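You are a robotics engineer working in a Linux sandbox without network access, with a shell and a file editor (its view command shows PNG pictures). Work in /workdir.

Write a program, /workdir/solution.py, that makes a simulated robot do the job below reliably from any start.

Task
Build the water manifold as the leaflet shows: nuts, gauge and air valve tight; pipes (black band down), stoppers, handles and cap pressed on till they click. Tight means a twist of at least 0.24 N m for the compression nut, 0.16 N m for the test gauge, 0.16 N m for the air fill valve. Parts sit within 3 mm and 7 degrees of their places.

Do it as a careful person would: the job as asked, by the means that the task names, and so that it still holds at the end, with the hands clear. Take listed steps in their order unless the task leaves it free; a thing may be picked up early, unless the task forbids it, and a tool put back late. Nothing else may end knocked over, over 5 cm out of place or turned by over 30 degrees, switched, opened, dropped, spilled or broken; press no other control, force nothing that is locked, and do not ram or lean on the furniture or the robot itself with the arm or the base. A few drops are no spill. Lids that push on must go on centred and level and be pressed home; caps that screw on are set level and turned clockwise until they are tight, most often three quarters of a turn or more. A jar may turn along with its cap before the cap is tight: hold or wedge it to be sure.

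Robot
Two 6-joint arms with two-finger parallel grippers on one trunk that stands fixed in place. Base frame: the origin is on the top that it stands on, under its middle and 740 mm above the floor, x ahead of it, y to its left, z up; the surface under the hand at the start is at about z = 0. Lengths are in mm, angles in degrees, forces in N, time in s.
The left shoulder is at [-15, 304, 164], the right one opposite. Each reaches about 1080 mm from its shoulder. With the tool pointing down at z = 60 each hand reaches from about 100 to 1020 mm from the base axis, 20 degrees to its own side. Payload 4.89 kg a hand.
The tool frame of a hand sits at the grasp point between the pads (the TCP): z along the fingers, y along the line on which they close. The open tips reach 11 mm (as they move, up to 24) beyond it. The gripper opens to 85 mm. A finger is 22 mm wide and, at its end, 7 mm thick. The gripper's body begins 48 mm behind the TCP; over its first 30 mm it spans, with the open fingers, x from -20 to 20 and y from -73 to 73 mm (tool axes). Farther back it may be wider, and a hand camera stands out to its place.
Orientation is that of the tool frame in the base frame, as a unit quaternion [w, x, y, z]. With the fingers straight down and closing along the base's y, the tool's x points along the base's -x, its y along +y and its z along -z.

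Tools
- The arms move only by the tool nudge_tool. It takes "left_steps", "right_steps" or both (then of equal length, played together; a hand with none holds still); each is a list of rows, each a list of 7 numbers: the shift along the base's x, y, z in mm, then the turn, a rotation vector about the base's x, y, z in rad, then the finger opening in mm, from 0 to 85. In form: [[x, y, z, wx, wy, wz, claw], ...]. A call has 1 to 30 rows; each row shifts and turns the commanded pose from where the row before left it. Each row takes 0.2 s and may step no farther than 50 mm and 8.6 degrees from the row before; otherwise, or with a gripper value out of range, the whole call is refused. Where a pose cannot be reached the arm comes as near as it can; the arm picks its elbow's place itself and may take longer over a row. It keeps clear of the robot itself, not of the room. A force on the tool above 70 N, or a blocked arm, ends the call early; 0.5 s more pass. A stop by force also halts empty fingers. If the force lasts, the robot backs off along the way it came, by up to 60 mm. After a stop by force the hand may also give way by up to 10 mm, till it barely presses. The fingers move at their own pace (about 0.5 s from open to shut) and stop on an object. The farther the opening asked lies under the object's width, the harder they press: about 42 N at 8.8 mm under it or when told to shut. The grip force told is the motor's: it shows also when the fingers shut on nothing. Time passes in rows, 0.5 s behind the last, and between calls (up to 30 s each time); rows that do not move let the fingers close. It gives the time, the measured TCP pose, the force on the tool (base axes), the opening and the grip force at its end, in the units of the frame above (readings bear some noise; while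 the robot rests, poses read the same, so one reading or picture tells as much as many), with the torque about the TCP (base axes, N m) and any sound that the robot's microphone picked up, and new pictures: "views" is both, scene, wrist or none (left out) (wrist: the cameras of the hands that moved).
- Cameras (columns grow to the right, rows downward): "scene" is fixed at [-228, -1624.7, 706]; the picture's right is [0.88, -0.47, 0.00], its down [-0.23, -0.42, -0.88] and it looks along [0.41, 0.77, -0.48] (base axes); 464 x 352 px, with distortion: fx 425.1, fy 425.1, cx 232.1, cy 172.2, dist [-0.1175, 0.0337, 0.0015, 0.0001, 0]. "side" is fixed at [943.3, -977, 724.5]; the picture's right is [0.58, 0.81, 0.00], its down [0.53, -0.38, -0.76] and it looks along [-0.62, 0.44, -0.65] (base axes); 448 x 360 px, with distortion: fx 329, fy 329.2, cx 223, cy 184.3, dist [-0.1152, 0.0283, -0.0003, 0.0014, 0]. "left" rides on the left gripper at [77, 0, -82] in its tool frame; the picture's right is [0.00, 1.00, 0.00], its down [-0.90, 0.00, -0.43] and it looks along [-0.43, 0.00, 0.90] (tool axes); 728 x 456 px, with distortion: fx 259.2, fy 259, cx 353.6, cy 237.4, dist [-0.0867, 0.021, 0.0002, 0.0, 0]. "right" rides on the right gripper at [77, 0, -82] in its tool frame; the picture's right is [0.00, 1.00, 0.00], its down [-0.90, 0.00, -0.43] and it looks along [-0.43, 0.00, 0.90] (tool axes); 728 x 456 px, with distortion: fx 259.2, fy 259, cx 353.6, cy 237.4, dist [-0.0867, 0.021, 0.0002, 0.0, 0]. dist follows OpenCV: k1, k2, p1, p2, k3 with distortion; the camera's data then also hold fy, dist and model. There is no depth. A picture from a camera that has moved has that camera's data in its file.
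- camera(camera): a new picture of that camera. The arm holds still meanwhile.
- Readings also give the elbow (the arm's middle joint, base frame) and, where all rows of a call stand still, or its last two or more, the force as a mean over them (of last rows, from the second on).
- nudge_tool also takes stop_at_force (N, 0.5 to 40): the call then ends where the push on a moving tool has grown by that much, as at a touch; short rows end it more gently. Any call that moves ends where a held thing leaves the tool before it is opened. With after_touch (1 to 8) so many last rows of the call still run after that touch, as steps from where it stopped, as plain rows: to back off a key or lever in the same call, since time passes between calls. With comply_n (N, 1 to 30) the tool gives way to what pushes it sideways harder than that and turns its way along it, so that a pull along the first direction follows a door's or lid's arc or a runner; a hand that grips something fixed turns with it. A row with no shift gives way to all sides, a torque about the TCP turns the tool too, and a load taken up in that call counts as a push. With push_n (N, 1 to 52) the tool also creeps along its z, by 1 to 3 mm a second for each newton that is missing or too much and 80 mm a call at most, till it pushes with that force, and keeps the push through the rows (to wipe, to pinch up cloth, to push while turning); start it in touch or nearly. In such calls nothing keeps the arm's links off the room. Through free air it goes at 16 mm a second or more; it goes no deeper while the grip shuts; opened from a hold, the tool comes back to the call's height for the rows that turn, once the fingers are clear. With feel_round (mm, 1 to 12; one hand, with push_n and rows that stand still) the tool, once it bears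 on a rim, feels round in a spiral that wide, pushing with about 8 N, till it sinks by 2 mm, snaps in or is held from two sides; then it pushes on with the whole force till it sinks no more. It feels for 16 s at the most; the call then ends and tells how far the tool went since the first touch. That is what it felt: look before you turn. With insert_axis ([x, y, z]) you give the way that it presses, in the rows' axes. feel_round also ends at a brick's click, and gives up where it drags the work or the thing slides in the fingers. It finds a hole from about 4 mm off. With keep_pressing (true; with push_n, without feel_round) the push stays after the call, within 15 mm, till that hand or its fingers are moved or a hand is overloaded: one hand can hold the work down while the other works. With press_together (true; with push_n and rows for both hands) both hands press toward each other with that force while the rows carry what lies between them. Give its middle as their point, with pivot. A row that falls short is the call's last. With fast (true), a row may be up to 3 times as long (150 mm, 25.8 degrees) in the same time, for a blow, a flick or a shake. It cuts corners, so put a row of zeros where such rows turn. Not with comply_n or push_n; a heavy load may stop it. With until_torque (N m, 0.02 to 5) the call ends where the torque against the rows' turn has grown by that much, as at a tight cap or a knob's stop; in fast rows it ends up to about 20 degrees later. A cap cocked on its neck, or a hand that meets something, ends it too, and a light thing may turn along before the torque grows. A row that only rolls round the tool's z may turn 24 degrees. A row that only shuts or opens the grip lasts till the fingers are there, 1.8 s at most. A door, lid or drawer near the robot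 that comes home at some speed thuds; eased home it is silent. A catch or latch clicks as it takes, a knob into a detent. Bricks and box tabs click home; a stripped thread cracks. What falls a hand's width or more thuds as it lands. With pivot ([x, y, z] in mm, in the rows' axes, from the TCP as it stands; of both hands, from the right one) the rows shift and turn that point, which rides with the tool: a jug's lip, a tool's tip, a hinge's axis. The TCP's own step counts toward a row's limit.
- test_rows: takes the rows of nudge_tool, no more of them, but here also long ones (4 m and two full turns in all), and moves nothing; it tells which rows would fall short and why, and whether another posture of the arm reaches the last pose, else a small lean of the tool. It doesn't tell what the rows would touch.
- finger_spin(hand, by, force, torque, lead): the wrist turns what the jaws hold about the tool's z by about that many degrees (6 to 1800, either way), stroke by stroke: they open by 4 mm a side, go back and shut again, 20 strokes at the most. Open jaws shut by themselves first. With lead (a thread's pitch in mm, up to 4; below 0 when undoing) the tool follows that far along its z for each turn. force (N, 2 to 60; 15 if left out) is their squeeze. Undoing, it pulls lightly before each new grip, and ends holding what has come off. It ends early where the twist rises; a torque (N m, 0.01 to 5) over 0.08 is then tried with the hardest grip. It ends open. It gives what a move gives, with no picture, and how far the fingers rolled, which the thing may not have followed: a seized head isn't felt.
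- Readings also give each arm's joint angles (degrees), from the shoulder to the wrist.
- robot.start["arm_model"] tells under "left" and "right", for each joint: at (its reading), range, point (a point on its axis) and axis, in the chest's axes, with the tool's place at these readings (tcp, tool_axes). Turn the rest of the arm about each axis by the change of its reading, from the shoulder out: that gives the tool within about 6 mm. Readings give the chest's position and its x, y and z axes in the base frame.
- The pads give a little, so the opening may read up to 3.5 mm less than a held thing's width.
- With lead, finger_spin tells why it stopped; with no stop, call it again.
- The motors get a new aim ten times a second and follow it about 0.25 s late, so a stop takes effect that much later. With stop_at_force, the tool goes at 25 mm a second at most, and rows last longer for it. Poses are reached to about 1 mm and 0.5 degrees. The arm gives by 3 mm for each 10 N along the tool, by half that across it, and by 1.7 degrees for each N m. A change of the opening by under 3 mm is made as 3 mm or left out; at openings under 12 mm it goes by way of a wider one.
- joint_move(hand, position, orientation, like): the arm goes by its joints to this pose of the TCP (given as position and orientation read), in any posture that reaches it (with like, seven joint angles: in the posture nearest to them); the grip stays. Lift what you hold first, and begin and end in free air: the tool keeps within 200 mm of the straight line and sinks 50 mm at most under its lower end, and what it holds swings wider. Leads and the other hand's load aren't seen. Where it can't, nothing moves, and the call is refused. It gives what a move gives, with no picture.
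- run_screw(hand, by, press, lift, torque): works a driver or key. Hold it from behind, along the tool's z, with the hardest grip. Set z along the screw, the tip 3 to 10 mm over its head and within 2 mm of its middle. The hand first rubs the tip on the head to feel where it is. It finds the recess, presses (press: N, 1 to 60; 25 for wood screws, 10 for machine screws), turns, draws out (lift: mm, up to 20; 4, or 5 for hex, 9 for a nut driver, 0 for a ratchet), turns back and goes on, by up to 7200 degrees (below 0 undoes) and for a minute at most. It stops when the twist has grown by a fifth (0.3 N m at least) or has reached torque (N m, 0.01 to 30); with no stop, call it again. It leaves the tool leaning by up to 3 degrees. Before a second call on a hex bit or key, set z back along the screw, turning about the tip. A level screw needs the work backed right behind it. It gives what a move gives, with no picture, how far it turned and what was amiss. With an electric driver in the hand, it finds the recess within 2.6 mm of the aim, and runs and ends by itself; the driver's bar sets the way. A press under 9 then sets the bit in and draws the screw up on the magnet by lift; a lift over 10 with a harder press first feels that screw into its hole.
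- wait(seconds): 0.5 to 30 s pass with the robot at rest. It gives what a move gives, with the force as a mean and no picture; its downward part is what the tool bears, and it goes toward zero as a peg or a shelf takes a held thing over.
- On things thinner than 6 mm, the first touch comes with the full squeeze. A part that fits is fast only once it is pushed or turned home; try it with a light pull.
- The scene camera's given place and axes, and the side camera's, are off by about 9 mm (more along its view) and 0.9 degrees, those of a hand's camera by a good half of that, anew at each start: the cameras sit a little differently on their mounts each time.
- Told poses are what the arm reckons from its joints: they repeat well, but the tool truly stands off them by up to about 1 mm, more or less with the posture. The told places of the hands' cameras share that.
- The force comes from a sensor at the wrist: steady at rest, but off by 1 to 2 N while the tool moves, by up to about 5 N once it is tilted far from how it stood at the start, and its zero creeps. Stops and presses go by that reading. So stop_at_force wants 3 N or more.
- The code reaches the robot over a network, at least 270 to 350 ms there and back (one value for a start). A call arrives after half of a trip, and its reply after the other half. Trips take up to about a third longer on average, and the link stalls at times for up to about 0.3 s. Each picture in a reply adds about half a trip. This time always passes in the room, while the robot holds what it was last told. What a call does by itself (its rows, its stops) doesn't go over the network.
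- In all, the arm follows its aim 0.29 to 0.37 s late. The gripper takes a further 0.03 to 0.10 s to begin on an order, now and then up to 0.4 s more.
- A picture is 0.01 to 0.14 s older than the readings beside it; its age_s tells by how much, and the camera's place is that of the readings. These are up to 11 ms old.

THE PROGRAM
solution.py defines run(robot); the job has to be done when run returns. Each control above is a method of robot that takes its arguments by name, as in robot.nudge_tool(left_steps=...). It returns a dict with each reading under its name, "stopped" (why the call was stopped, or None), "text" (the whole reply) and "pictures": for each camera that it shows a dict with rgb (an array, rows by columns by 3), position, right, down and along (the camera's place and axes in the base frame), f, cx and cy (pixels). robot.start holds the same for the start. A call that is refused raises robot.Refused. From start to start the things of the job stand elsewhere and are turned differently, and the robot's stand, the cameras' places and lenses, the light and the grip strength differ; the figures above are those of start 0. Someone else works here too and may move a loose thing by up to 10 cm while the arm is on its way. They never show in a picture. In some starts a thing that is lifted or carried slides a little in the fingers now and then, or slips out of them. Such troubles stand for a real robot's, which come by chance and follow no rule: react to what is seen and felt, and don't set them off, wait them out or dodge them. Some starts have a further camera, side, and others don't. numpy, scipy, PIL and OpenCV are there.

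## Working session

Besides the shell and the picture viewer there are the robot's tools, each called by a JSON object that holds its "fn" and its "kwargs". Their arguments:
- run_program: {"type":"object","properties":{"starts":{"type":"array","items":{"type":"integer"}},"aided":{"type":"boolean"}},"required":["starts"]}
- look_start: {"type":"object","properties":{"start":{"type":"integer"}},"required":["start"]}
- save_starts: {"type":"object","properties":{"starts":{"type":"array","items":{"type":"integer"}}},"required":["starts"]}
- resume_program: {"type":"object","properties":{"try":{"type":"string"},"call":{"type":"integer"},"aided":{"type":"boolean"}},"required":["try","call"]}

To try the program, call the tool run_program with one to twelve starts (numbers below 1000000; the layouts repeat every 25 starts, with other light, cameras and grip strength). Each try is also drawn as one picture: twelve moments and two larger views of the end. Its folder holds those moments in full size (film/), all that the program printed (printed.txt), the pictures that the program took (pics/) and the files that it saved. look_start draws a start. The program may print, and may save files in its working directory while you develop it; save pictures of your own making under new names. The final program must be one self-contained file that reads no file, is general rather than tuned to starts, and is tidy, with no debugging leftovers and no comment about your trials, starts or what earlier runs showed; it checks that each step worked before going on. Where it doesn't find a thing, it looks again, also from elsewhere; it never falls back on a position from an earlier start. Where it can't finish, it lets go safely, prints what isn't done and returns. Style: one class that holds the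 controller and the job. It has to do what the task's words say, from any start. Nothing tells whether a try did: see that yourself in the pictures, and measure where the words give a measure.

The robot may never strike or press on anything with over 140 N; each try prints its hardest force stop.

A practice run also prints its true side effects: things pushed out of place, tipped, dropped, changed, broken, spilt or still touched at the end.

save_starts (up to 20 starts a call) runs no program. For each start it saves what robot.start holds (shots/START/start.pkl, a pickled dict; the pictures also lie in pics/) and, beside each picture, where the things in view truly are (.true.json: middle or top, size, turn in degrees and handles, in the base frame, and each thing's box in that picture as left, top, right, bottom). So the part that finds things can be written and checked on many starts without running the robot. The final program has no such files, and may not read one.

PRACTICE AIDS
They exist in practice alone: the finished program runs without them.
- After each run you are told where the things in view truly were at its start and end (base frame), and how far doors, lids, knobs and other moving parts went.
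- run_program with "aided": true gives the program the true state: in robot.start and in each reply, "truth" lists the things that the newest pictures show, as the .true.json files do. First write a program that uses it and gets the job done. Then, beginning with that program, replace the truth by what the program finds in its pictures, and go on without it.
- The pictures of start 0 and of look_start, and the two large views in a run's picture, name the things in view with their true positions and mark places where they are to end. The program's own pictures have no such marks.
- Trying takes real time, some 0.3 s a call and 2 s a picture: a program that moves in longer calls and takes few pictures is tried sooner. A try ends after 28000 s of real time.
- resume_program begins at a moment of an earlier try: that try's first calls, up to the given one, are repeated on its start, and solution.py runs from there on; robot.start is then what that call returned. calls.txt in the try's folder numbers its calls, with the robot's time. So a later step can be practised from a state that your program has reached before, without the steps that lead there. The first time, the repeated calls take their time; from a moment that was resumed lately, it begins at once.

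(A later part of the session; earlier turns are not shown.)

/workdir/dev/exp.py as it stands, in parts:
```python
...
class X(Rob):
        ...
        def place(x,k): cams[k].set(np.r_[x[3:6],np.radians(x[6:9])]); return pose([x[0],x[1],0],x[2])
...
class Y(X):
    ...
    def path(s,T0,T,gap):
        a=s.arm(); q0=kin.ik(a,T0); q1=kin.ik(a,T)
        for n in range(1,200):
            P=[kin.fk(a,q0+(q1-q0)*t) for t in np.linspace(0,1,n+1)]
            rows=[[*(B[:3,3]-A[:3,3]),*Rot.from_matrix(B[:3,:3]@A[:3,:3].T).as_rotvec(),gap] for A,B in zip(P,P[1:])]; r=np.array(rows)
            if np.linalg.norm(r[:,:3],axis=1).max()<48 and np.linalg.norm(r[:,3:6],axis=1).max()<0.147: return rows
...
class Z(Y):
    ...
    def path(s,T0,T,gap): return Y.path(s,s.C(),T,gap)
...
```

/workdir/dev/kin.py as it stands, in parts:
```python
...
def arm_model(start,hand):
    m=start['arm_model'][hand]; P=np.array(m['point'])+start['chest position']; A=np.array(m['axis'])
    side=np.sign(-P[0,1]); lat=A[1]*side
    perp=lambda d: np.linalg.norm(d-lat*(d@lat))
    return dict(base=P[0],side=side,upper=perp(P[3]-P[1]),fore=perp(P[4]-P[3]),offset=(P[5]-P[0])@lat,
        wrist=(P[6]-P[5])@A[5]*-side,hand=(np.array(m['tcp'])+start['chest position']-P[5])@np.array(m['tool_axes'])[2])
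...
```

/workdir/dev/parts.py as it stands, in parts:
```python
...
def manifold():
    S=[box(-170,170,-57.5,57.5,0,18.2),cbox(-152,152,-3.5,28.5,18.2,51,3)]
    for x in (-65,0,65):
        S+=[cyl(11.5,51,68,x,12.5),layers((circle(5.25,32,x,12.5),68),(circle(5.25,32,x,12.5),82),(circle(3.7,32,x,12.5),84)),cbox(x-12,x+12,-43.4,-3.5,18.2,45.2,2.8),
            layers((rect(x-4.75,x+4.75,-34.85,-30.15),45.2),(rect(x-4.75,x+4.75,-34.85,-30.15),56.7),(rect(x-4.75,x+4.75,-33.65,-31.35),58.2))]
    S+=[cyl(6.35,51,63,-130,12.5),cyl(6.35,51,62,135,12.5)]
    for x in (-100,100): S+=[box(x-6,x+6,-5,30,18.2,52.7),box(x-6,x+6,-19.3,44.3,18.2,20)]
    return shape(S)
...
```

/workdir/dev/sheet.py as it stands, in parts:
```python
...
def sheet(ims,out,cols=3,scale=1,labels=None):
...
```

View /workdir/tmp/a.png

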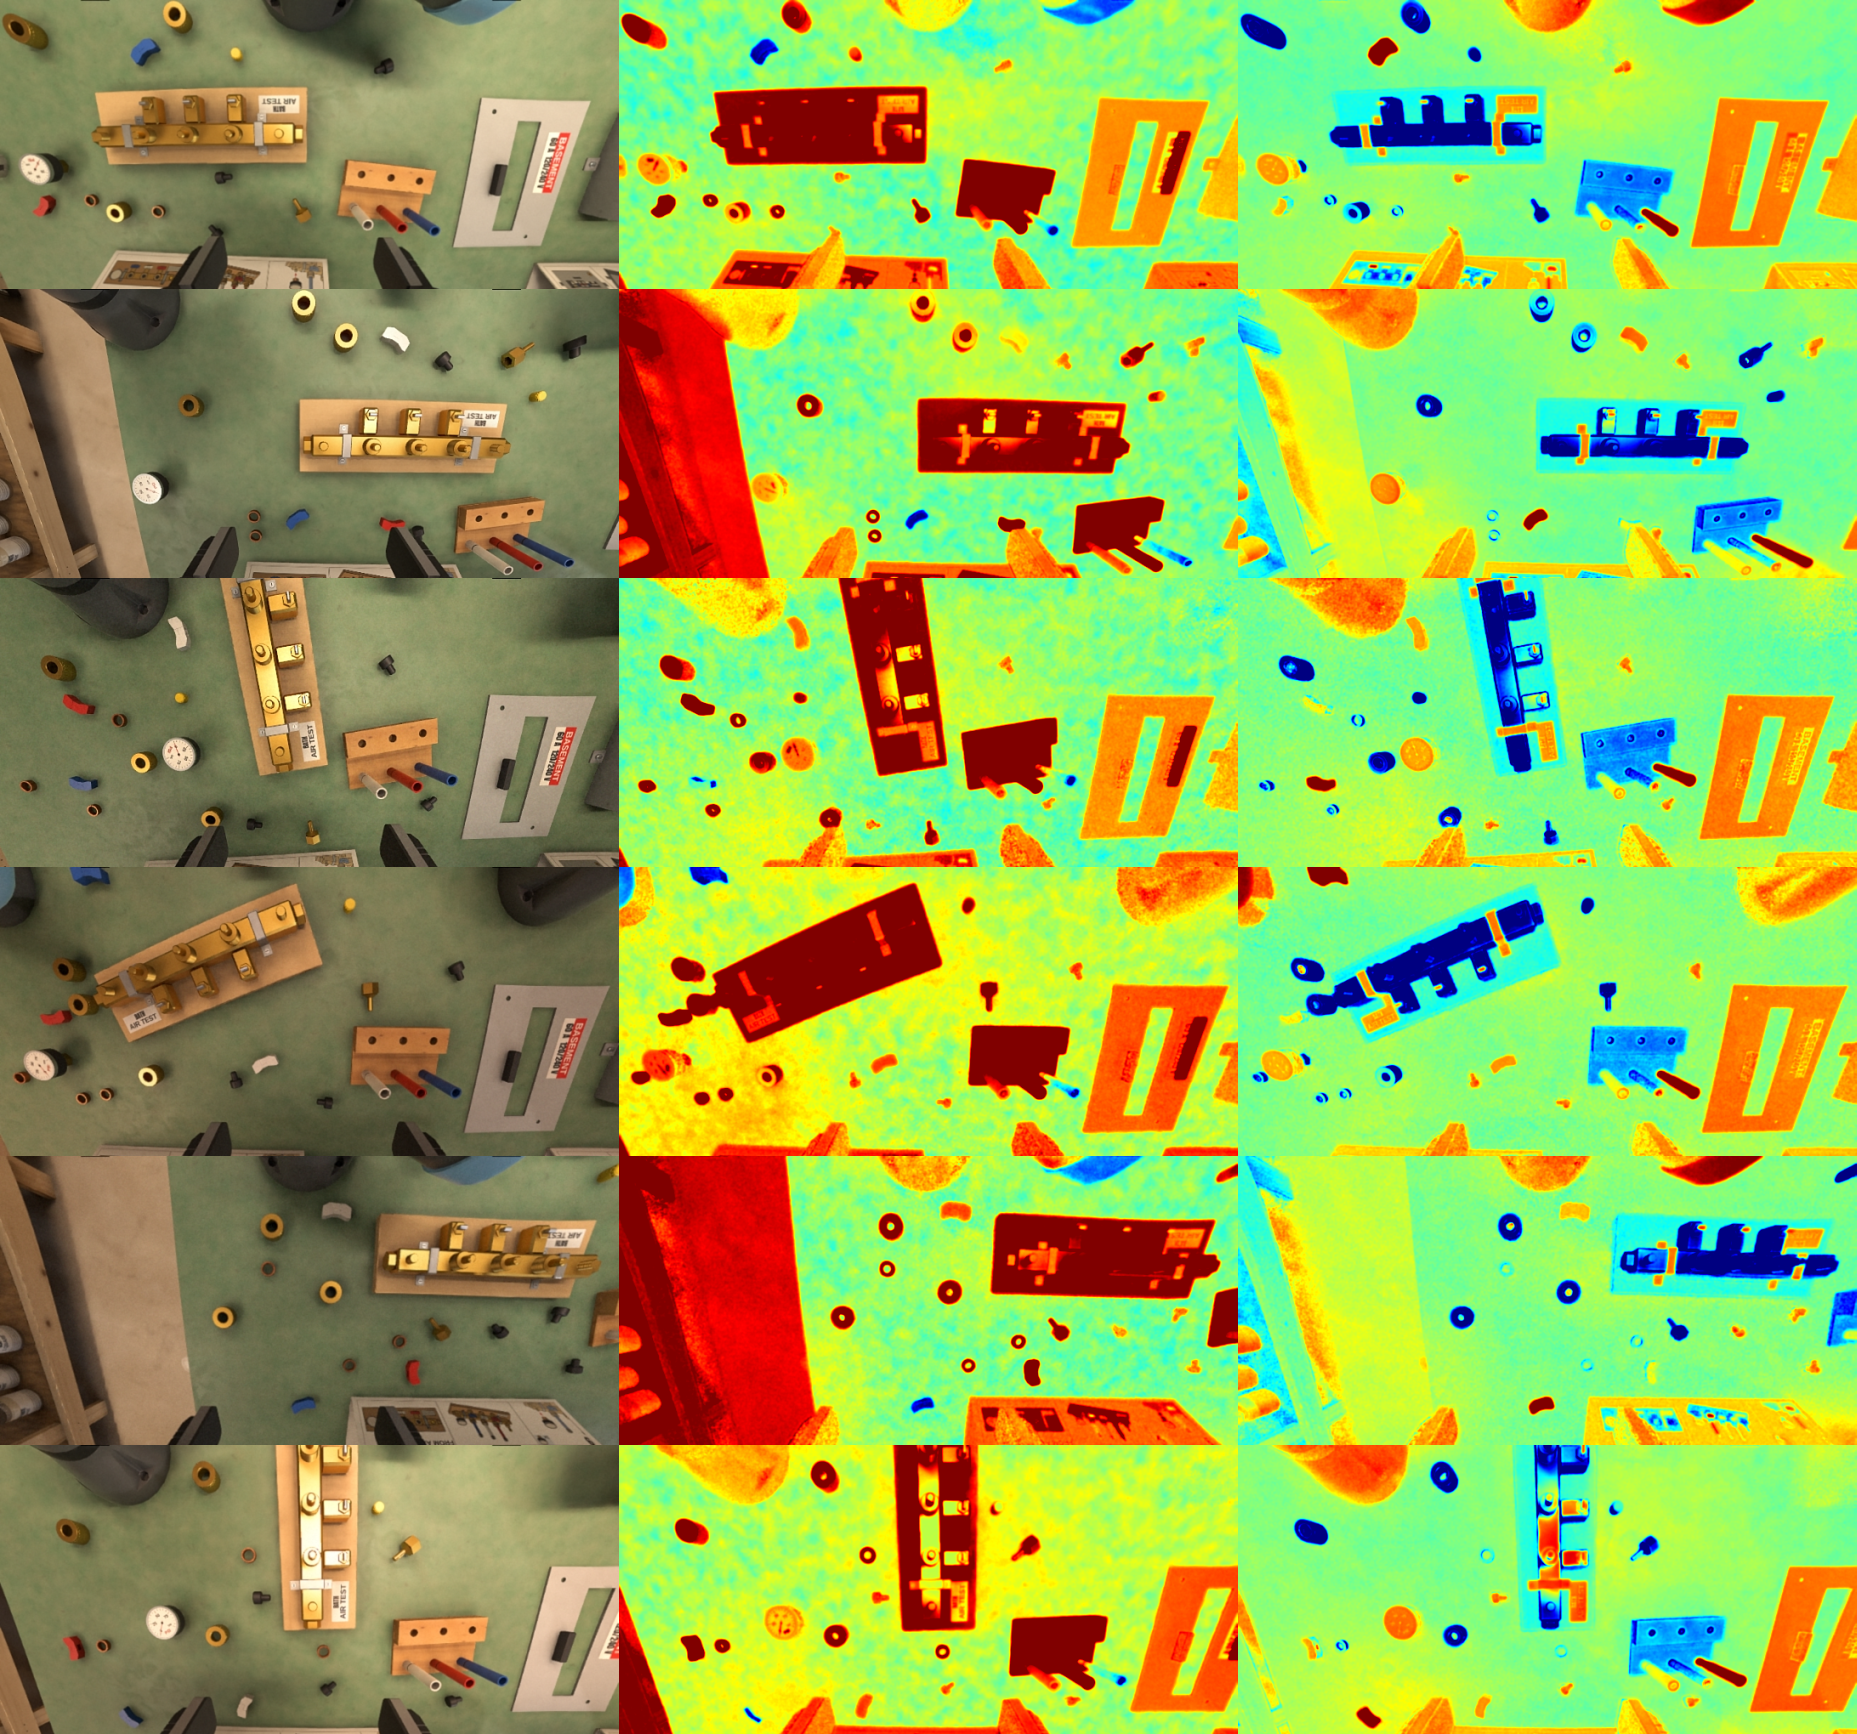

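```bash
mkdir -p /workdir/src; cd /workdir/src; cat > p1.py <<'E'
"""Builds the water manifold.

The hand cameras find the manifold, the pipe rack, the easel and the loose parts by fitting
solid models to the pictures. A planner chooses for each part a hand, a grasp and a free way
to its place, and force, height, finger gap and the click tell whether the step has worked.
Lengths are in mm, angles in degrees unless a name says otherwise; poses are 4 x 4 matrices.
"""
import heapq
from types import SimpleNamespace as Record

import cv2
import numpy as np
from numpy.linalg import inv, norm
from scipy.ndimage import binary_fill_holes, distance_transform_edt, map_coordinates
from scipy.spatial import ConvexHull
from scipy.spatial.transform import Rotation

# ---------------------------------------------------------------- geometry

UP = np.array([0.0, 0.0, 1.0])


def turn(axis, degrees):
    return Rotation.from_euler(axis, degrees, degrees=True).as_matrix()


def pose(place=(0, 0, 0), yaw=0.0, attitude=np.eye(3)):
    frame = np.eye(4)
    frame[:3, :3] = turn("z", yaw) @ attitude
    frame[:3, 3] = place
    return frame


def twist(values):
    """The pose given by a shift and a rotation vector in degrees."""
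    return pose(values[:3], 0, Rotation.from_rotvec(np.radians(values[3:])).as_matrix())


def apply(frame, points):
    return np.asarray(points, float) @ frame[:3, :3].T + frame[:3, 3]


def shifted(frames, by):
    frames = np.array(frames)
    frames[..., :3, 3] += by
    return frames


def backed(frames, distance):
    """Tool poses drawn back along the fingers."""
    return shifted(frames, -distance * frames[..., :3, 2])


def spun(frame, centre, angles):
    """Copies of a pose, turned by each angle about the upright through centre."""
    return np.array([pose(centre, angle) for angle in angles]) @ shifted(frame, -np.asarray(centre))


def down(tilt):
    """Attitude of a tool that points down; a positive tilt brings its camera above it."""
    return np.diag([-1.0, 1.0, -1.0]) @ turn("y", tilt)


def heading(vector):
    return np.degrees(np.arctan2(vector[1], vector[0]))


# ---------------------------------------------------------------- solid models

def circle(radius, corners=32, phase=0.0):
    angles = np.radians(phase + np.arange(corners) * 360 / corners)
    return radius * np.c_[np.cos(angles), np.sin(angles)]


def layers(*sections):
    """The corners of a convex solid, from its outlines at several heights."""
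    return np.vstack([np.c_[outline, np.full(len(outline), z)] for outline, z in sections])


def cylinder(radius, foot, top, at=(0, 0)):
    return layers((circle(radius) + at, foot), (circle(radius) + at, top))


def box(x0, x1, y0, y1, z0, z1, chamfer=0.0):
    if chamfer:
        inset = chamfer * np.repeat(1 - np.eye(3), 2, axis=1) * np.tile([1, -1], 3)
        return np.vstack([box(*limits) for limits in [x0, x1, y0, y1, z0, z1] + inset])
    return np.array([[x, y, z] for x in (x0, x1) for y in (y0, y1) for z in (z0, z1)], float)


def shape(solids, covers=()):
    """Edges and faces of a union of convex solids; covers only hide what lies behind them."""
    edges, planes, skins = [], [], []
    for index, corners in enumerate([*solids, *covers]):
        hull = ConvexHull(corners)
        planes.append(np.unique(hull.equations.round(5), axis=0))
        face, side = np.nonzero(hull.neighbors > np.arange(len(hull.neighbors))[:, None])
        normals = hull.equations[face, :3], hull.equations[hull.neighbors[face, side], :3]
        ends = [corners[hull.simplices[face, (side + k) % 3]] for k in (1, 2)]
        found = np.stack([*ends, *normals], 1)[np.sum(normals[0] * normals[1], 1) < 0.9999]
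        long = [np.linspace(a, b, int(norm(b - a) / 20) + 2) for a, b, _, _ in found if norm(b - a) > 30]
        skins.append(np.vstack([corners, *long]))
        if index < len(solids):
            edges.append(found)
    start, end, left, right = np.concatenate(edges).transpose(1, 0, 2)
    return Record(solids=list(solids), planes=planes, skins=skins, start=start, end=end,
                  left=left, right=right, sharp=np.sum(left * right, 1) < 0.93)


def block(frame, x0, x1, y0, y1, z0, z1, rounding=0.0):
    """An obstacle: a box in the given frame, grown sideways by rounding (so also a cylinder)."""
    centre = frame @ pose([(x0 + x1) / 2, (y0 + y1) / 2, (z0 + z1) / 2])
    half = np.array([x1 - x0, y1 - y0, z1 - z0]) / 2
    extent = abs(centre[:3, :3]) @ (half + [rounding, rounding, 0])
    return Record(frame=centre, half=half, rounding=rounding, extent=extent)


def post(frame, radius, foot, top, at=(0, 0)):
    return block(frame, at[0], at[0], at[1], at[1], foot, top, radius)


# The manifold's x runs along its bar from the air valve to the gauge; its valves point to -y.
BAR_Y, VALVE_Y, AIR_X, GAUGE_X = 12.5, -32.5, -130, 135
OUTLETS = {"red": -65, "white": 0, "blue": 65}


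def manifold_solids():
    solids = [box(-170, 170, -57.5, 57.5, 0, 18.2), box(-152, 152, -3.5, 28.5, 18.2, 51, 3),
              cylinder(6.35, 51, 63, (AIR_X, BAR_Y)), cylinder(6.35, 51, 62, (GAUGE_X, BAR_Y))]
    for x in OUTLETS.values():
        at = (x, BAR_Y)
        solids += [cylinder(11.5, 51, 68, at), box(x - 12, x + 12, -43.4, -3.5, 18.2, 45.2, 2.8),
                   np.vstack([cylinder(5.25, 68, 82, at), cylinder(3.7, 82, 84, at)]),
                   np.vstack([box(x - 4.75, x + 4.75, -34.85, -30.15, 45.2, 56.7),
                              box(x - 4.75, x + 4.75, -33.65, -31.35, 56.7, 58.2)])]
    for x in (-100, 100):
        solids += [box(x - 6, x + 6, -5, 30, 18.2, 52.7), box(x - 6, x + 6, -19.3, 44.3, 18.2, 20)]
    return solids


def manifold_blocks(frame):
    blocks = [block(frame, -170, 170, -57.5, 57.5, 0, 20), block(frame, -166, 166, -4, 29, 0, 52),
              post(frame, 6.5, 0, 63, (AIR_X, BAR_Y)), post(frame, 6.5, 0, 63, (GAUGE_X, BAR_Y))]
    for x in OUTLETS.values():
        blocks += [post(frame, 11.5, 0, 68, (x, BAR_Y)), post(frame, 5.5, 0, 84, (x, BAR_Y)),
                   block(frame, x - 12, x + 12, -44, 0, 0, 46), block(frame, x - 5, x + 5, -35, -30, 0, 58)]
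    return blocks


def handle_solids():
    hub = [(-5.5, 0), (5.5, 0), (5.5, 15.2), (-5.5, 15.2)]
    wing = np.array([(5.5, 0), (12, 0), (21, 5), (21, 19.3), (5.5, 15.2)])
    return [np.array([[x, y, z] for x, z in outline for y in (-7, 7)], float)
            for outline in (hub, wing, wing * [-1, 1])]


MANIFOLD = shape(manifold_solids())
RACK_BOXES = [(-75, 75, -20, 80, 0, 8), (-75, 75, 40, 80, 8, 26)]
RACK_PEGS, RACK_TOP = (-50, 0, 50), 8
RACK = shape([box(*limits) for limits in RACK_BOXES])
EASEL_LEAN, EASEL_BOX = pose(attitude=turn("y", 30)), (0, 4, -210, 210, 0, 300)
EASEL = shape([apply(EASEL_LEAN, box(*EASEL_BOX))], [box(4, 160, -210, 210, 0, 2)])

# Each part stands on its origin with z up, as it is mounted.
#   tones: its colours     radius, height: its bulk     side: height of its axis when it lies
#   width: what the fingers close on, least and most     opening: the gap that passes over it
#   standing: height of the fingertips over its foot     lying: their place along its axis
KINDS = {
    "pipe": Record(model=shape([cylinder(7.5, 0, 90), cylinder(5.7, 90, 90.1)]),
                   tones=tuple(OUTLETS), radius=7.5, height=90, side=7.5,
                   width=(15, 15), opening=35, standing=21, lying=36),
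    "ring": Record(model=shape([cylinder(10.7, 0, 9.4), cylinder(8.9, -0.1, 9.5)]),
                   tones=("copper",), radius=10.7, height=9.4, side=10.3,
                   width=(20, 21.5), opening=34, standing=2, lying=5),
    "nut": Record(model=shape([cylinder(16.7, 0, 21.7), cylinder(8.9, 21.7, 21.8), cylinder(11.5, -0.1, 0)]),
                  tones=("brass",), radius=17, height=21.7, side=15.7,
                  width=(31.3, 34), opening=47, standing=6, lying=14),
    "stopper": Record(model=shape([layers((circle(3.5), 0), (circle(5), 1.5), (circle(5), 14)),
                                   cylinder(10.1, 14, 27)]),
                      tones=("black",), radius=10.3, height=27, side=10.1,
                      width=(20, 21.5), opening=34, standing=15, lying=20.5),
    "handle": Record(model=shape(handle_solids()),
                     tones=tuple(OUTLETS), radius=21, height=19.3, side=7,
                     width=(42, 42), opening=55, standing=5, lying=14),
    "valve": Record(model=shape([layers((circle(13.3, 6, 30), 0), (circle(13.3, 6, 30), 16.8)),
                                 layers((circle(10), 16.8), (circle(3.1), 20)), cylinder(3.1, 20, 41.3)]),
                    tones=("brass",), radius=13.4, height=41.3, side=11.7,
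                    width=(23.2, 27), opening=40, standing=4, lying=14),
    "cap": Record(model=shape([cylinder(7.5, 0, 14.2)]),
                  tones=("brass",), radius=7.5, height=14.2, side=7.5,
                  width=(14, 15.5), opening=29, standing=4, lying=11),
    "gauge": Record(model=shape([cylinder(12.5, 0, 21.5), cylinder(25.4, 21.5, 37.5),
                                 cylinder(25.9, 37.5, 43.3), cylinder(23.1, 43.3, 43.4)]),
                    tones=("white", "black"), radius=26, height=43.4, side=25.9,
                    width=(49.5, 52), opening=68, standing=25, lying=33),
}
RESTS = {"pipe": ("lying", "standing"), "ring": ("standing", "lying"),
         "stopper": ("lying", "inverted"), "valve": ("lying", "standing")}


def rests(kind):
    return RESTS.get(kind, ("standing", "lying", "inverted"))


def resting(kind, rest, x, y, yaw):
    """The pose of a part that rests on the table with its middle over x, y."""
    spec = KINDS[kind]
    if rest == "lying":
        return pose([x, y, spec.side], yaw, turn("x", 90)) @ pose([0, 0, -spec.height / 2])
    if rest == "inverted":
        return pose([x, y, spec.height], yaw, turn("x", 180))
    return pose([x, y, 0], yaw)


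def rest_of(frame):
    return ("inverted", "lying", "standing")[int(np.round(frame[2, 2])) + 1]


def middle(part):
    return apply(part.pose, [0, 0, KINDS[part.kind].height / 2])


def part_blocks(kind, frame):
    if kind == "handle":
        return [block(frame, -21, 21, -7, 7, 0, 19.3)]
    if kind == "valve":
        return [post(frame, 13.4, 0, 19), post(frame, 3.5, 0, 41.3)]
    return [post(frame, KINDS[kind].radius, 0, KINDS[kind].height)]


# ---------------------------------------------------------------- the gripper

def tip(gap):
    """How far the fingertips reach beyond the TCP."""
    return np.sqrt(57.15 ** 2 - (gap / 2 - 6.5) ** 2) - 32.5


def finger_boxes(gap):
    """(frame, limits) of the pads and links of both fingers, in tool axes."""
    end, face = tip(gap), gap / 2
    swing = np.array([0, face - 6.5, end + 32.5])
    inner_root, outer_root = np.array([0, 12.7, -76.5]), np.array([0, 30.6, -83])
    knuckle = outer_root + turn("x", 41.2 - np.degrees(np.arcsin(swing[1] / 57.15))) @ [0, 31.5, -4.1]

    def link(a, b, half_width, radius):
        frame = pose(a, 0, turn("x", np.degrees(np.arctan2(a[1] - b[1], b[2] - a[2]))))
        return frame, (-half_width, half_width, -radius, radius, -0.7 * radius, norm(b - a) + 0.7 * radius)

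    boxes = [(pose(), (-11, 11, face, face + 6.5, end - 37.5, end)),
             (pose(), (-8, 8, face + 6.5, face + 12.5, end - 42, end - 8)),
             link(inner_root + swing, outer_root + swing, 13.5, 7),
             link(outer_root + swing, knuckle, 13.5, 8), link(inner_root, inner_root + swing, 19.5, 6)]
    return [(pose(yaw=yaw) @ frame, limits) for yaw in (0, 180) for frame, limits in boxes]


PALM_BOXES = [(pose(), (-20, 20, -42, 42, -75, -48)), (pose(), (-32, 32, -42, 42, -101, -75))]
CAMERA_BOXES = [(pose(), (62, 98, -17, 17, -119, -82)), (pose(), (36, 64, -9, 9, -128, -108)),
                (pose(), (-56, -33, -17, 17, -124, -84))]


def hand_spheres(gap):
    """Rows of x, y, z and radius that cover the gripper."""
    spheres = [[0, 0, z, 39] for z in (-125, -150, -175, -200)]
    for index, (frame, limits) in enumerate(finger_boxes(gap) + PALM_BOXES + CAMERA_BOXES):
        step, radius = (8, 0) if index in (0, 5) else (14, 1)
        low, high = np.reshape(limits, (3, 2)).T
        axes = [np.linspace(a, b, int(np.ceil((b - a) / step)) + 1) for a, b in zip(low, high)]
        grid = np.stack(np.meshgrid(*axes), -1).reshape(-1, 3)
        skin = apply(frame, grid[((grid == low) | (grid == high)).any(1)])
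        spheres.extend(np.c_[skin, np.full(len(skin), radius)])
    return np.array(spheres)


def load_spheres(kind, hold):
    """Spheres that cover a part held at the pose hold, in tool axes."""
    spec = KINDS[kind]
    if kind == "handle":
        centres, radius = np.array([[x, 0, z] for x in (-16, -5, 5, 16) for z in (5, 14)]), 8
    else:
        radius = spec.radius
        inset = min(radius, spec.height) / 2
        centres = np.linspace(inset * UP, (spec.height - inset) * UP, int(spec.height / radius) + 1)
    return np.c_[apply(hold, centres), np.full(len(centres), radius + 1)]


# ---------------------------------------------------------------- pictures

def make_view(picture, mount, tool, gap, slack):
    """A picture with its camera, the mat in it, and the area that the fingers hide."""
    left, _, right = np.linalg.svd(np.array([picture[key] for key in ("right", "down", "along")]).T)
    told = pose(picture["position"], 0, left @ right)
    rgb = picture["rgb"].astype(np.float32)
    view = Record(told=told, eye=told @ mount, tool=tool, gap=gap, size=rgb.shape[:2],
                  lens=np.array([[picture["f"], 0, picture["cx"]],
                                 [0, picture.get("fy", picture["f"]), picture["cy"]], [0, 0, 1]]),
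                  distortion=np.array(picture.get("dist", np.zeros(5)), float),
                  image=cv2.GaussianBlur(np.log(rgb + 25), (0, 0), 0.6))
    red, green, blue = np.log(cv2.GaussianBlur(rgb, (0, 0), 0.7) + 12).transpose(2, 0, 1)
    hue = np.dstack([red - green, blue - green])
    greenish = hue[::3, ::3][(abs(hue[::3, ::3, 1] + 0.36) < 0.24) & (green[::3, ::3] > 4)]
    mat_hue = np.array([-0.08, -0.35])
    if len(greenish) > 100:
        mat_hue = np.median(greenish[greenish[:, 0] <= np.percentile(greenish[:, 0], 20)], 0)
        for _ in range(3):
            mat_hue = np.median(greenish[norm(greenish - mat_hue, axis=1) < 0.1], 0)
    hue -= mat_hue.astype(np.float32)
    off_hue = norm(hue / np.float32([0.15, 0.2]), axis=2)
    weight = (off_hue < 0.7).astype(np.float32) + 1e-4
    light = green - cv2.GaussianBlur(green * weight, (0, 0), 7) / cv2.GaussianBlur(weight, (0, 0), 7)
    view.tone = np.dstack([hue, light])
    view.mat = np.hypot(off_hue, light / 0.55) < 1
    mask_fingers(view, slack)
    return view


def mask_fingers(view, slack):
    solids = [apply(frame, box(*limits)) for frame, limits in finger_boxes(view.gap) + PALM_BOXES]
    view.fingers = grown(silhouette(view, solids, view.tool), slack)


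def grown(mask, pixels):
    disc = cv2.getStructuringElement(cv2.MORPH_ELLIPSE, (2 * pixels + 1, 2 * pixels + 1))
    return cv2.dilate(mask.astype(np.uint8), disc) > 0


def project(view, points):
    """Pixels of points; those behind the camera fall far outside the picture."""
    local = (points - view.eye[:3, 3]) @ view.eye[:3, :3]
    flat = local[..., :2] / np.maximum(local[..., 2:], 1e-3)
    flat /= np.maximum(norm(flat, axis=-1, keepdims=True) / 3, 1)
    x, y = flat[..., 0], flat[..., 1]
    k1, k2, p1, p2, k3 = view.distortion
    r2 = x * x + y * y
    scale = 1 + r2 * (k1 + r2 * (k2 + r2 * k3))
    bent = np.stack([x * scale + 2 * p1 * x * y + p2 * (r2 + 2 * x * x),
                     y * scale + p1 * (r2 + 2 * y * y) + 2 * p2 * x * y], -1)
    return bent * view.lens.diagonal()[:2] + view.lens[:2, 2]


def on_level(view, pixel, height):
    """The point at this height that a pixel shows."""
    flat = cv2.undistortPoints(np.array([[pixel]], float), view.lens, view.distortion).ravel()
    ray = view.eye[:3, :3] @ [*flat, 1]
    return view.eye[:3, 3] + ray * (height - view.eye[2, 3]) / min(ray[2], -1e-3)


def sample(view, layer, pixels, margin=2):
    """The layer's values at the pixels, and which of them the picture shows."""
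    size = np.array(view.size[::-1])
    u, v = np.moveaxis(np.clip(pixels.round(), 0, size - 1).astype(int), -1, 0)
    inside = ((pixels > margin) & (pixels < size - 1 - margin)).all(-1)
    return layer[v, u], inside & ~view.fingers[v, u]


def silhouette(view, solids, frame, corner=(0, 0), size=None):
    mask = np.zeros(size or view.size, np.uint8)
    for corners in solids:
        pixels = (project(view, apply(frame, corners)) - corner) * 16
        cv2.fillConvexPoly(mask, cv2.convexHull(pixels.round().astype(np.int32)), 255, cv2.LINE_8, 4)
    return mask > 0


def visible_edges(model, eye, step):
    """Points on the outlines and sharp edges that are seen from eye, with their directions."""
    sight = eye - model.start
    left, right = np.sum(model.left * sight, 1) > 0, np.sum(model.right * sight, 1) > 0
    shown = (left ^ right) | (model.sharp & left)
    along = (model.end - model.start)[shown]
    lengths = norm(along, axis=1)
    reach = np.cumsum(lengths)
    stations = np.arange(step / 2, reach[-1], step)
    edge = np.searchsorted(reach, stations)
    directions = along[edge] / lengths[edge, None]
    points = model.end[shown][edge] - directions * (reach[edge] - stations)[:, None]
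    seen = np.ones(len(points), bool)
    for planes in model.planes:
        rate = (eye - points) @ planes[:, :3].T
        rate[abs(rate) < 1e-9] = 1e-9
        cut = -(points @ planes[:, :3].T + planes[:, 3] + 0.05) / rate
        seen &= np.where(rate < 0, cut, 0).max(1).clip(0) >= np.where(rate > 0, cut, 1).min(1)
    return points[seen], directions[seen]


def nearest_edges(view, pixels, normals, width):
    """How far along each normal the picture has an edge, and how clear that edge is."""
    offsets = np.arange(-width - 1, width + 1.01, 0.5)
    profile = 0
    for side in (-1, 0, 1):
        spots = pixels[:, None] + normals[:, None] * offsets[:, None] + side * normals[:, None, ::-1] * [1, -1]
        profile += cv2.remap(view.image, spots.astype(np.float32), None, cv2.INTER_LINEAR) / 3
    slope = norm(profile[:, 2:] - profile[:, :-2], axis=2)
    before, here, after, offsets = slope[:, :-2], slope[:, 1:-1], slope[:, 2:], offsets[2:-2]
    merit = ((here >= after) & (here > before)) * np.sqrt(here) * np.exp(-(offsets / width) ** 2)
    best = np.arange(len(pixels)), merit.argmax(1)
    before, here, after, found = before[best], here[best], after[best], merit[best] > 0
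    between = 0.25 * (before - after) / np.minimum(before - 2 * here + after, -1e-6)
    return offsets[best[1]] + between * found, np.clip((here - 0.04) / 0.16, 0, 1) * found


def fit(views, model, place, spread, widths, step):
    """Fits the values from which place(values, view) makes the model's pose.

    The values start at zero and are expected within spread. Returns them with the share of
    the model's edges that the pictures confirm."""
    values, stiffness, quality = np.zeros(len(spread)), 1 / np.square(spread), 0.0
    for width in widths:
        matches, weights = [], []
        for view in views:
            frame = place(values, view)
            points, directions = visible_edges(model, apply(inv(frame), view.eye[:3, 3]), step)
            pixels = project(view, apply(frame, points))
            seen = sample(view, view.mat, pixels, 6)[1]
            if seen.sum() < 5:
                continue
            points, pixels = points[seen], pixels[seen]
            normals = (project(view, apply(frame, points + 0.1 * directions[seen])) - pixels)[:, ::-1] * [1, -1]
            normals /= norm(normals, axis=1, keepdims=True) + 1e-9
            offsets, clearness = nearest_edges(view, pixels, normals, width)
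            matches.append((view, points, normals, pixels + normals * offsets[:, None]))
            weights.append(clearness)
        if not matches:
            return values, 0.0

        def misses(trial):
            return np.concatenate([np.sum((project(view, apply(place(trial, view), points)) - found) * normals, 1)
                                   for view, points, normals, found in matches])

        weights, miss, change = np.concatenate(weights), misses(values), np.zeros(len(values))
        slopes = np.array([misses(values + unit / 100) - miss for unit in np.eye(len(values))]).T * 100
        for _ in range(5):
            trust = weights / (1 + ((miss + slopes @ change) / (0.3 * width)) ** 2)
            change = -np.linalg.solve(slopes.T @ (slopes * trust[:, None]) + np.diag(stiffness),
                                      slopes.T @ (trust * miss) + stiffness * values)
        values = values + change
        quality = np.mean(weights * (abs(miss + slopes @ change) < 0.8))
    return values, quality


def slid(frame, values, centre=None):
    """A pose slid over the table by x and y and turned by an angle about centre."""
    centre = frame[:3, 3] if centre is None else centre
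    return shifted(spun(frame, centre, values[2:3])[0], [values[0], values[1], 0])


def fit_on_table(views, model, frame, spread, widths, step, centre=None):
    values, quality = fit(views, model, lambda trial, view: slid(frame, trial, centre), spread, widths, step)
    return slid(frame, values, centre), quality


def tone_of(tones):
    """The name of the colour that most of these pixels have (hue and light beside the mat's)."""
    warm, cool, light = tones.T
    names = np.select(
        [cool > 0.55, (warm > 0.75) & (cool > -0.25), (cool < -0.15) & (-cool > 0.62 * warm), warm > 0.38,
         (cool > 0.4) & (warm < 0.02), light < -0.25],
        ["blue", "red", "brass", "copper", "blue", "black"], "white")
    names, counts = np.unique(names, return_counts=True)
    return str(names[counts.argmax()])


def recognise(view, blob, unknown, corner):
    """The part that fits a patch of the picture best, or None.

    blob and unknown are masks of a window with its top left at corner."""
    window = np.s_[corner[1]:corner[1] + blob.shape[0], corner[0]:corner[0] + blob.shape[1]]
    tone = tone_of(view.tone[window][blob & ~view.mat[window]])
    centre = np.argwhere(blob).mean(0)[::-1] + corner

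    def overlap(kind, frame):
        drawn = silhouette(view, KINDS[kind].model.solids, frame, corner, blob.shape)
        shown = drawn & ~unknown
        if shown.sum() <= 0.7 * drawn.sum():
            return 0.0, centre
        return (shown & blob).sum() / (shown | blob).sum(), np.argwhere(shown).mean(0)[::-1] + corner

    guesses = []
    for kind, spec in KINDS.items():
        for rest in rests(kind) if tone in spec.tones else ():
            level = spec.side if rest == "lying" else spec.height / 2
            spot = on_level(view, centre, level)
            for yaw in range(0, 360, 15) if rest == "lying" or kind == "handle" else (0,):
                frame = resting(kind, rest, *spot[:2], yaw)
                share, drawn_centre = overlap(kind, frame)
                if share < 0.2:
                    break
                frame = shifted(frame, spot - on_level(view, drawn_centre, level))
                guesses.append((overlap(kind, frame)[0] + 0.04 * (rest == rests(kind)[0]), kind, frame))
    guesses.sort(key=lambda guess: -guess[0])
    tried, best = [], None
    for share, kind, frame in guesses:
        if share < max(0.6, guesses[0][0] - 0.15) or len(tried) == 5:
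            break
        if any(kind == other and np.trace(frame[:3, :3].T @ turned) > 2.6 for other, turned in tried):
            continue
        tried.append((kind, frame[:3, :3]))
        part = Record(kind=kind, tone=tone, pose=frame)
        part.range = norm(middle(part) - view.eye[:3, 3])
        part.pose, quality = fit_on_table([view], KINDS[kind].model, frame, (3, 3, 10),
                                          (3, 2, 1.5, 1.2), part.range / 250, middle(part))
        share = overlap(kind, part.pose)[0]
        part.score = share + 0.5 * quality + 0.06 * (rest_of(frame) == rests(kind)[0])
        if share > 0.66 and quality > 0.3 and (best is None or part.score > best.score):
            best = part
    return best


def find_parts(view, unknown, around):
    """The parts that lie on the mat outside the unknown area, within reach of around."""
    count, labels, stats, centres = cv2.connectedComponentsWithStats((~view.mat & ~unknown).astype(np.uint8))
    unknown, parts = np.pad(unknown, 0), []
    for label in range(1, count):
        left, top, width, height, area = stats[label]
        spot = on_level(view, centres[label], 10)
        distance = norm(spot - view.eye[:3, 3])
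        pixel = distance / view.lens[0, 0]
        cut = min(left, top, view.size[1] - left - width, view.size[0] - top - height) < 2
        if cut or distance > 620 or norm(spot[:2] - around[:2]) > 640 or not 70 < area * pixel ** 2 < 12000:
            continue
        pad = max(width, height) // 3 + 4
        corner = np.maximum([left - pad, top - pad], 0)
        window = np.s_[corner[1]:top + height + pad, corner[0]:left + width + pad]
        part = recognise(view, binary_fill_holes(labels[window] == label), unknown[window], corner)
        if part:
            parts.append(part)
    return parts


# ---------------------------------------------------------------- the table from above

CELL = 5.0
TABLE = np.stack(np.meshgrid(np.arange(-250, 900, CELL), np.arange(-1300, 1000, CELL), [0.0],
                             indexing="ij"), -1)[:, :, 0]


def from_above(view, layer, height):
    """A layer of the picture as a map of the table at a height, and where it is seen."""
    points = TABLE + height * UP
    values, seen = sample(view, layer, project(view, points))
    return values, seen & (norm(points - view.eye[:3, 3], axis=2) < 900)


def best_matches(pairs, yaws, count):
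    """Poses at which patterns of (x0, x1, y0, y1, weight) rectangles agree best with maps."""
    offsets = np.stack(np.meshgrid(*[np.arange(-46, 47) * CELL] * 2, indexing="ij"), -1)
    found = []
    for yaw in yaws:
        x, y = np.moveaxis(offsets @ turn("z", yaw)[:2, :2], -1, 0)
        score = 0
        for layer, rectangles in pairs:
            pattern = sum(weight * ((x >= x0) & (x <= x1) & (y >= y0) & (y <= y1))
                          for x0, x1, y0, y1, weight in rectangles).astype(np.float32)
            score += cv2.filter2D(layer.astype(np.float32), -1, pattern / pattern[pattern > 0].sum(),
                                  borderType=cv2.BORDER_CONSTANT) / len(pairs)
        found.append(score)
    found, yaws, matches = np.array(found), list(yaws), []
    for _ in range(count):
        k, i, j = np.unravel_index(found.argmax(), found.shape)
        matches.append((found[k, i, j], pose(TABLE[i, j], yaws[k])))
        found[:, max(i - 10, 0):i + 11, max(j - 10, 0):j + 11] = -1
    return matches


def find_board(view, model, limits, height):
    """(quality, pose) of the best fit of a wooden board that lies on the mat, either way round."""
    x0, x1, y0, y1 = limits
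    wood, seen = from_above(view, ~view.mat & (view.tone[..., 0] > 0.1), height)
    mat = from_above(view, view.mat, height)[0]
    pairs = [(wood & seen, [(x0, x1, y0, y1, 1)]),
             (mat & seen, [(x0 - 20, x1 + 20, y0 - 20, y1 + 20, 1), (x0, x1, y0, y1, -1)])]
    fits = [(0.0, None)]
    for score, frame in best_matches(pairs, range(0, 180, 5), 2):
        if score > 0.62:
            for guess in spun(frame, apply(frame, [(x0 + x1) / 2, (y0 + y1) / 2, 0]), (0, 180)):
                fits.append(fit_on_table([view], model, guess, (8, 8, 4), (8, 6, 4, 3, 2, 1.5), 4)[::-1])
    return max(fits, key=lambda found: found[0])


def find_easel(view, behind):
    """(score, pose) of the foot of the leaflet that stands behind the work."""
    paper, seen = from_above(view, ~view.mat & (view.tone[..., 1] > 0), 0)
    mat = from_above(view, view.mat, 0)[0]
    near = seen & (abs(TABLE[..., 1] - behind[1]) < 400) & (TABLE[..., 0] > behind[0])
    pairs = [(paper & near, [(2, 12, -208, 208, 1)]),
             (mat & near, [(-22, -2, -210, 210, 1), (0, 25, -225, 225, 1), (0, 25, -210, 210, -1)])]
    return best_matches(pairs, np.arange(-24, 25, 1.5), 1)[0]
E
cat > ../tmp/t1.py <<'E'
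import sys,pickle,time; sys.path[:0]=['/workdir','/workdir/src']; from p1 import *; from sheet import sheet
def toolpose(r,h): o=r[h+'_orientation']; return pose(r[h+'_position'],0,Rotation.from_quat([*o[1:],o[0]]).as_matrix())
def overlay(im,view,model,frame,col,step=1.5):
    P,_=visible_edges(model,apply(inv(frame),view.eye[:3,3]),step)
    for p in project(view,apply(frame,P)): cv2.circle(im,(int(round(p[0])),int(round(p[1]))),0,col,-1)
if __name__=='__main__':
  ims=[]
  for n in (0,1,5,9,12,18):
    S=pickle.load(open(f'runs/006_start{n}/shots.pkl','rb')); T=pickle.load(open(f'tmp/truth{n}.pkl','rb'))
    print(n,[ (t['centre'],t['yaw']) for t in T if 'manifold' in t['name'] or 'red pex' in t['name']])
    for k in (1,4):
        h,p,r=S[k]; t=time.time(); v=make_view(p,np.eye(4),toolpose(r,h),85,14); t1=time.time()
        q,M=find_board(v,MANIFOLD,(-170,170,-57.5,57.5),15); q2,Rk=find_board(v,RACK,(-75,75,-20,80),12); t2=time.time()
        q3,E=find_easel(v,M[:3,3] if M is not None else [250,-200]); t3=time.time()
        f=lambda M:None if M is None else np.round([*M[:2,3],heading(M[:,0])])
        print('  ',k,round(q,2),f(M),'rack',round(q2,2),f(Rk),'easel',round(q3,2),f(E),np.round([t1-t,t2-t1,t3-t2],2))
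        im=p['rgb'][...,::-1].copy(); im[~v.mat]=im[~v.mat]*0.7+np.array([60,0,60]); im[v.fingers]//=2
        for m,F in((MANIFOLD,M),(RACK,Rk),(EASEL,E)):
            if F is not None: overlay(im,v,m,F,(255,255,0))
        ims.append(im)
  sheet(ims,'tmp/a.png',3,0.9)
E
cd ..; python3 tmp/t1.py
```

```text
0 [([277.0, -590.0, 42.0], -90.0), ([417.0, -286.0, 53.0], -96.0)]
   1 0.56 [ 275. -587.  -90.] rack 0.74 [ 416. -288.   84.] easel 0.94 [ 510. -590.   -2.] [0.04 1.39 0.5 ]
   4 0.39 [ 274. -552.  -91.] rack 0.38 [ 418. -287.   85.] easel 0.78 [ 505. -625.   -2.] [0.03 1.4  0.52]
1 [([278.0, 10.0, 42.0], -90.0), ([471.0, 221.0, 53.0], -83.0)]
   1 0.75 [278.  15. -90.] rack 0.51 [473. 225.  95.] easel 0.87 [520. -50.   0.] [0.03 1.41 0.51]
   4 0.63 [278.  16. -90.] rack 0.64 [470. 225.  97.] easel 0.6 [520. -50.   0.] [0.03 1.42 0.53]
5 [([181.0, -186.0, 42.0], -171.0), ([355.0, 8.0, 53.0], -80.0)]
   1 0.43 [ 226. -183. -171.] rack 0.81 [356.   4. 100.] easel 0.89 [ 525. -250.    4.] [0.03 1.45 0.5 ]
   4 0.43 [ 236. -179. -171.] rack 0.55 [357.   8.  99.] easel 0.59 [515. -75.   4.] [0.03 1.42 0.52]
9 [([205.0, -94.0, 42.0], 110.0), ([374.0, 215.0, 53.0], -90.0)]
   1 0.6 [ 211. -103.  110.] rack 0.77 [375. 206.  90.] easel 0.84 [ 530. -150.    0.] [0.03 1.46 0.52]
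   4 0.47 [ 211. -101.  110.] rack 0.61 [376. 206.  90.] easel 0.6 [ 535. -170.    2.] [0.03 1.4  0.52]
12 [([227.0, -140.0, 42.0], -90.0), ([338.0, 190.0, 53.0], -78.0)]
   1 0.7 [ 232. -144.  -90.] rack 0.74 [345. 183. 101.] easel 0.95 [ 480. -130.   -2.] [0.03 1.46 0.52]
   4 0.74 [ 232. -143.  -90.] rack 0.49 [345. 184. 100.] easel 0.69 [ 480. -250.    0.] [0.03 1.43 0.5 ]
18 [([162.0, -125.0, 42.0], -178.0), ([392.0, 87.0, 53.0], -87.0)]
   1 0.16 [ 385.  292. -180.] rack 0.8 [397.  91.  93.] easel 0.63 [545. 175.  -3.] [0.03 1.45 0.53]
   4 0.28 [ 247. -123. -178.] rack 0.35 [302. 293.   0.] easel 0.61 [ 535. -220.   -2.] [0.03 1.44 0.51]
```

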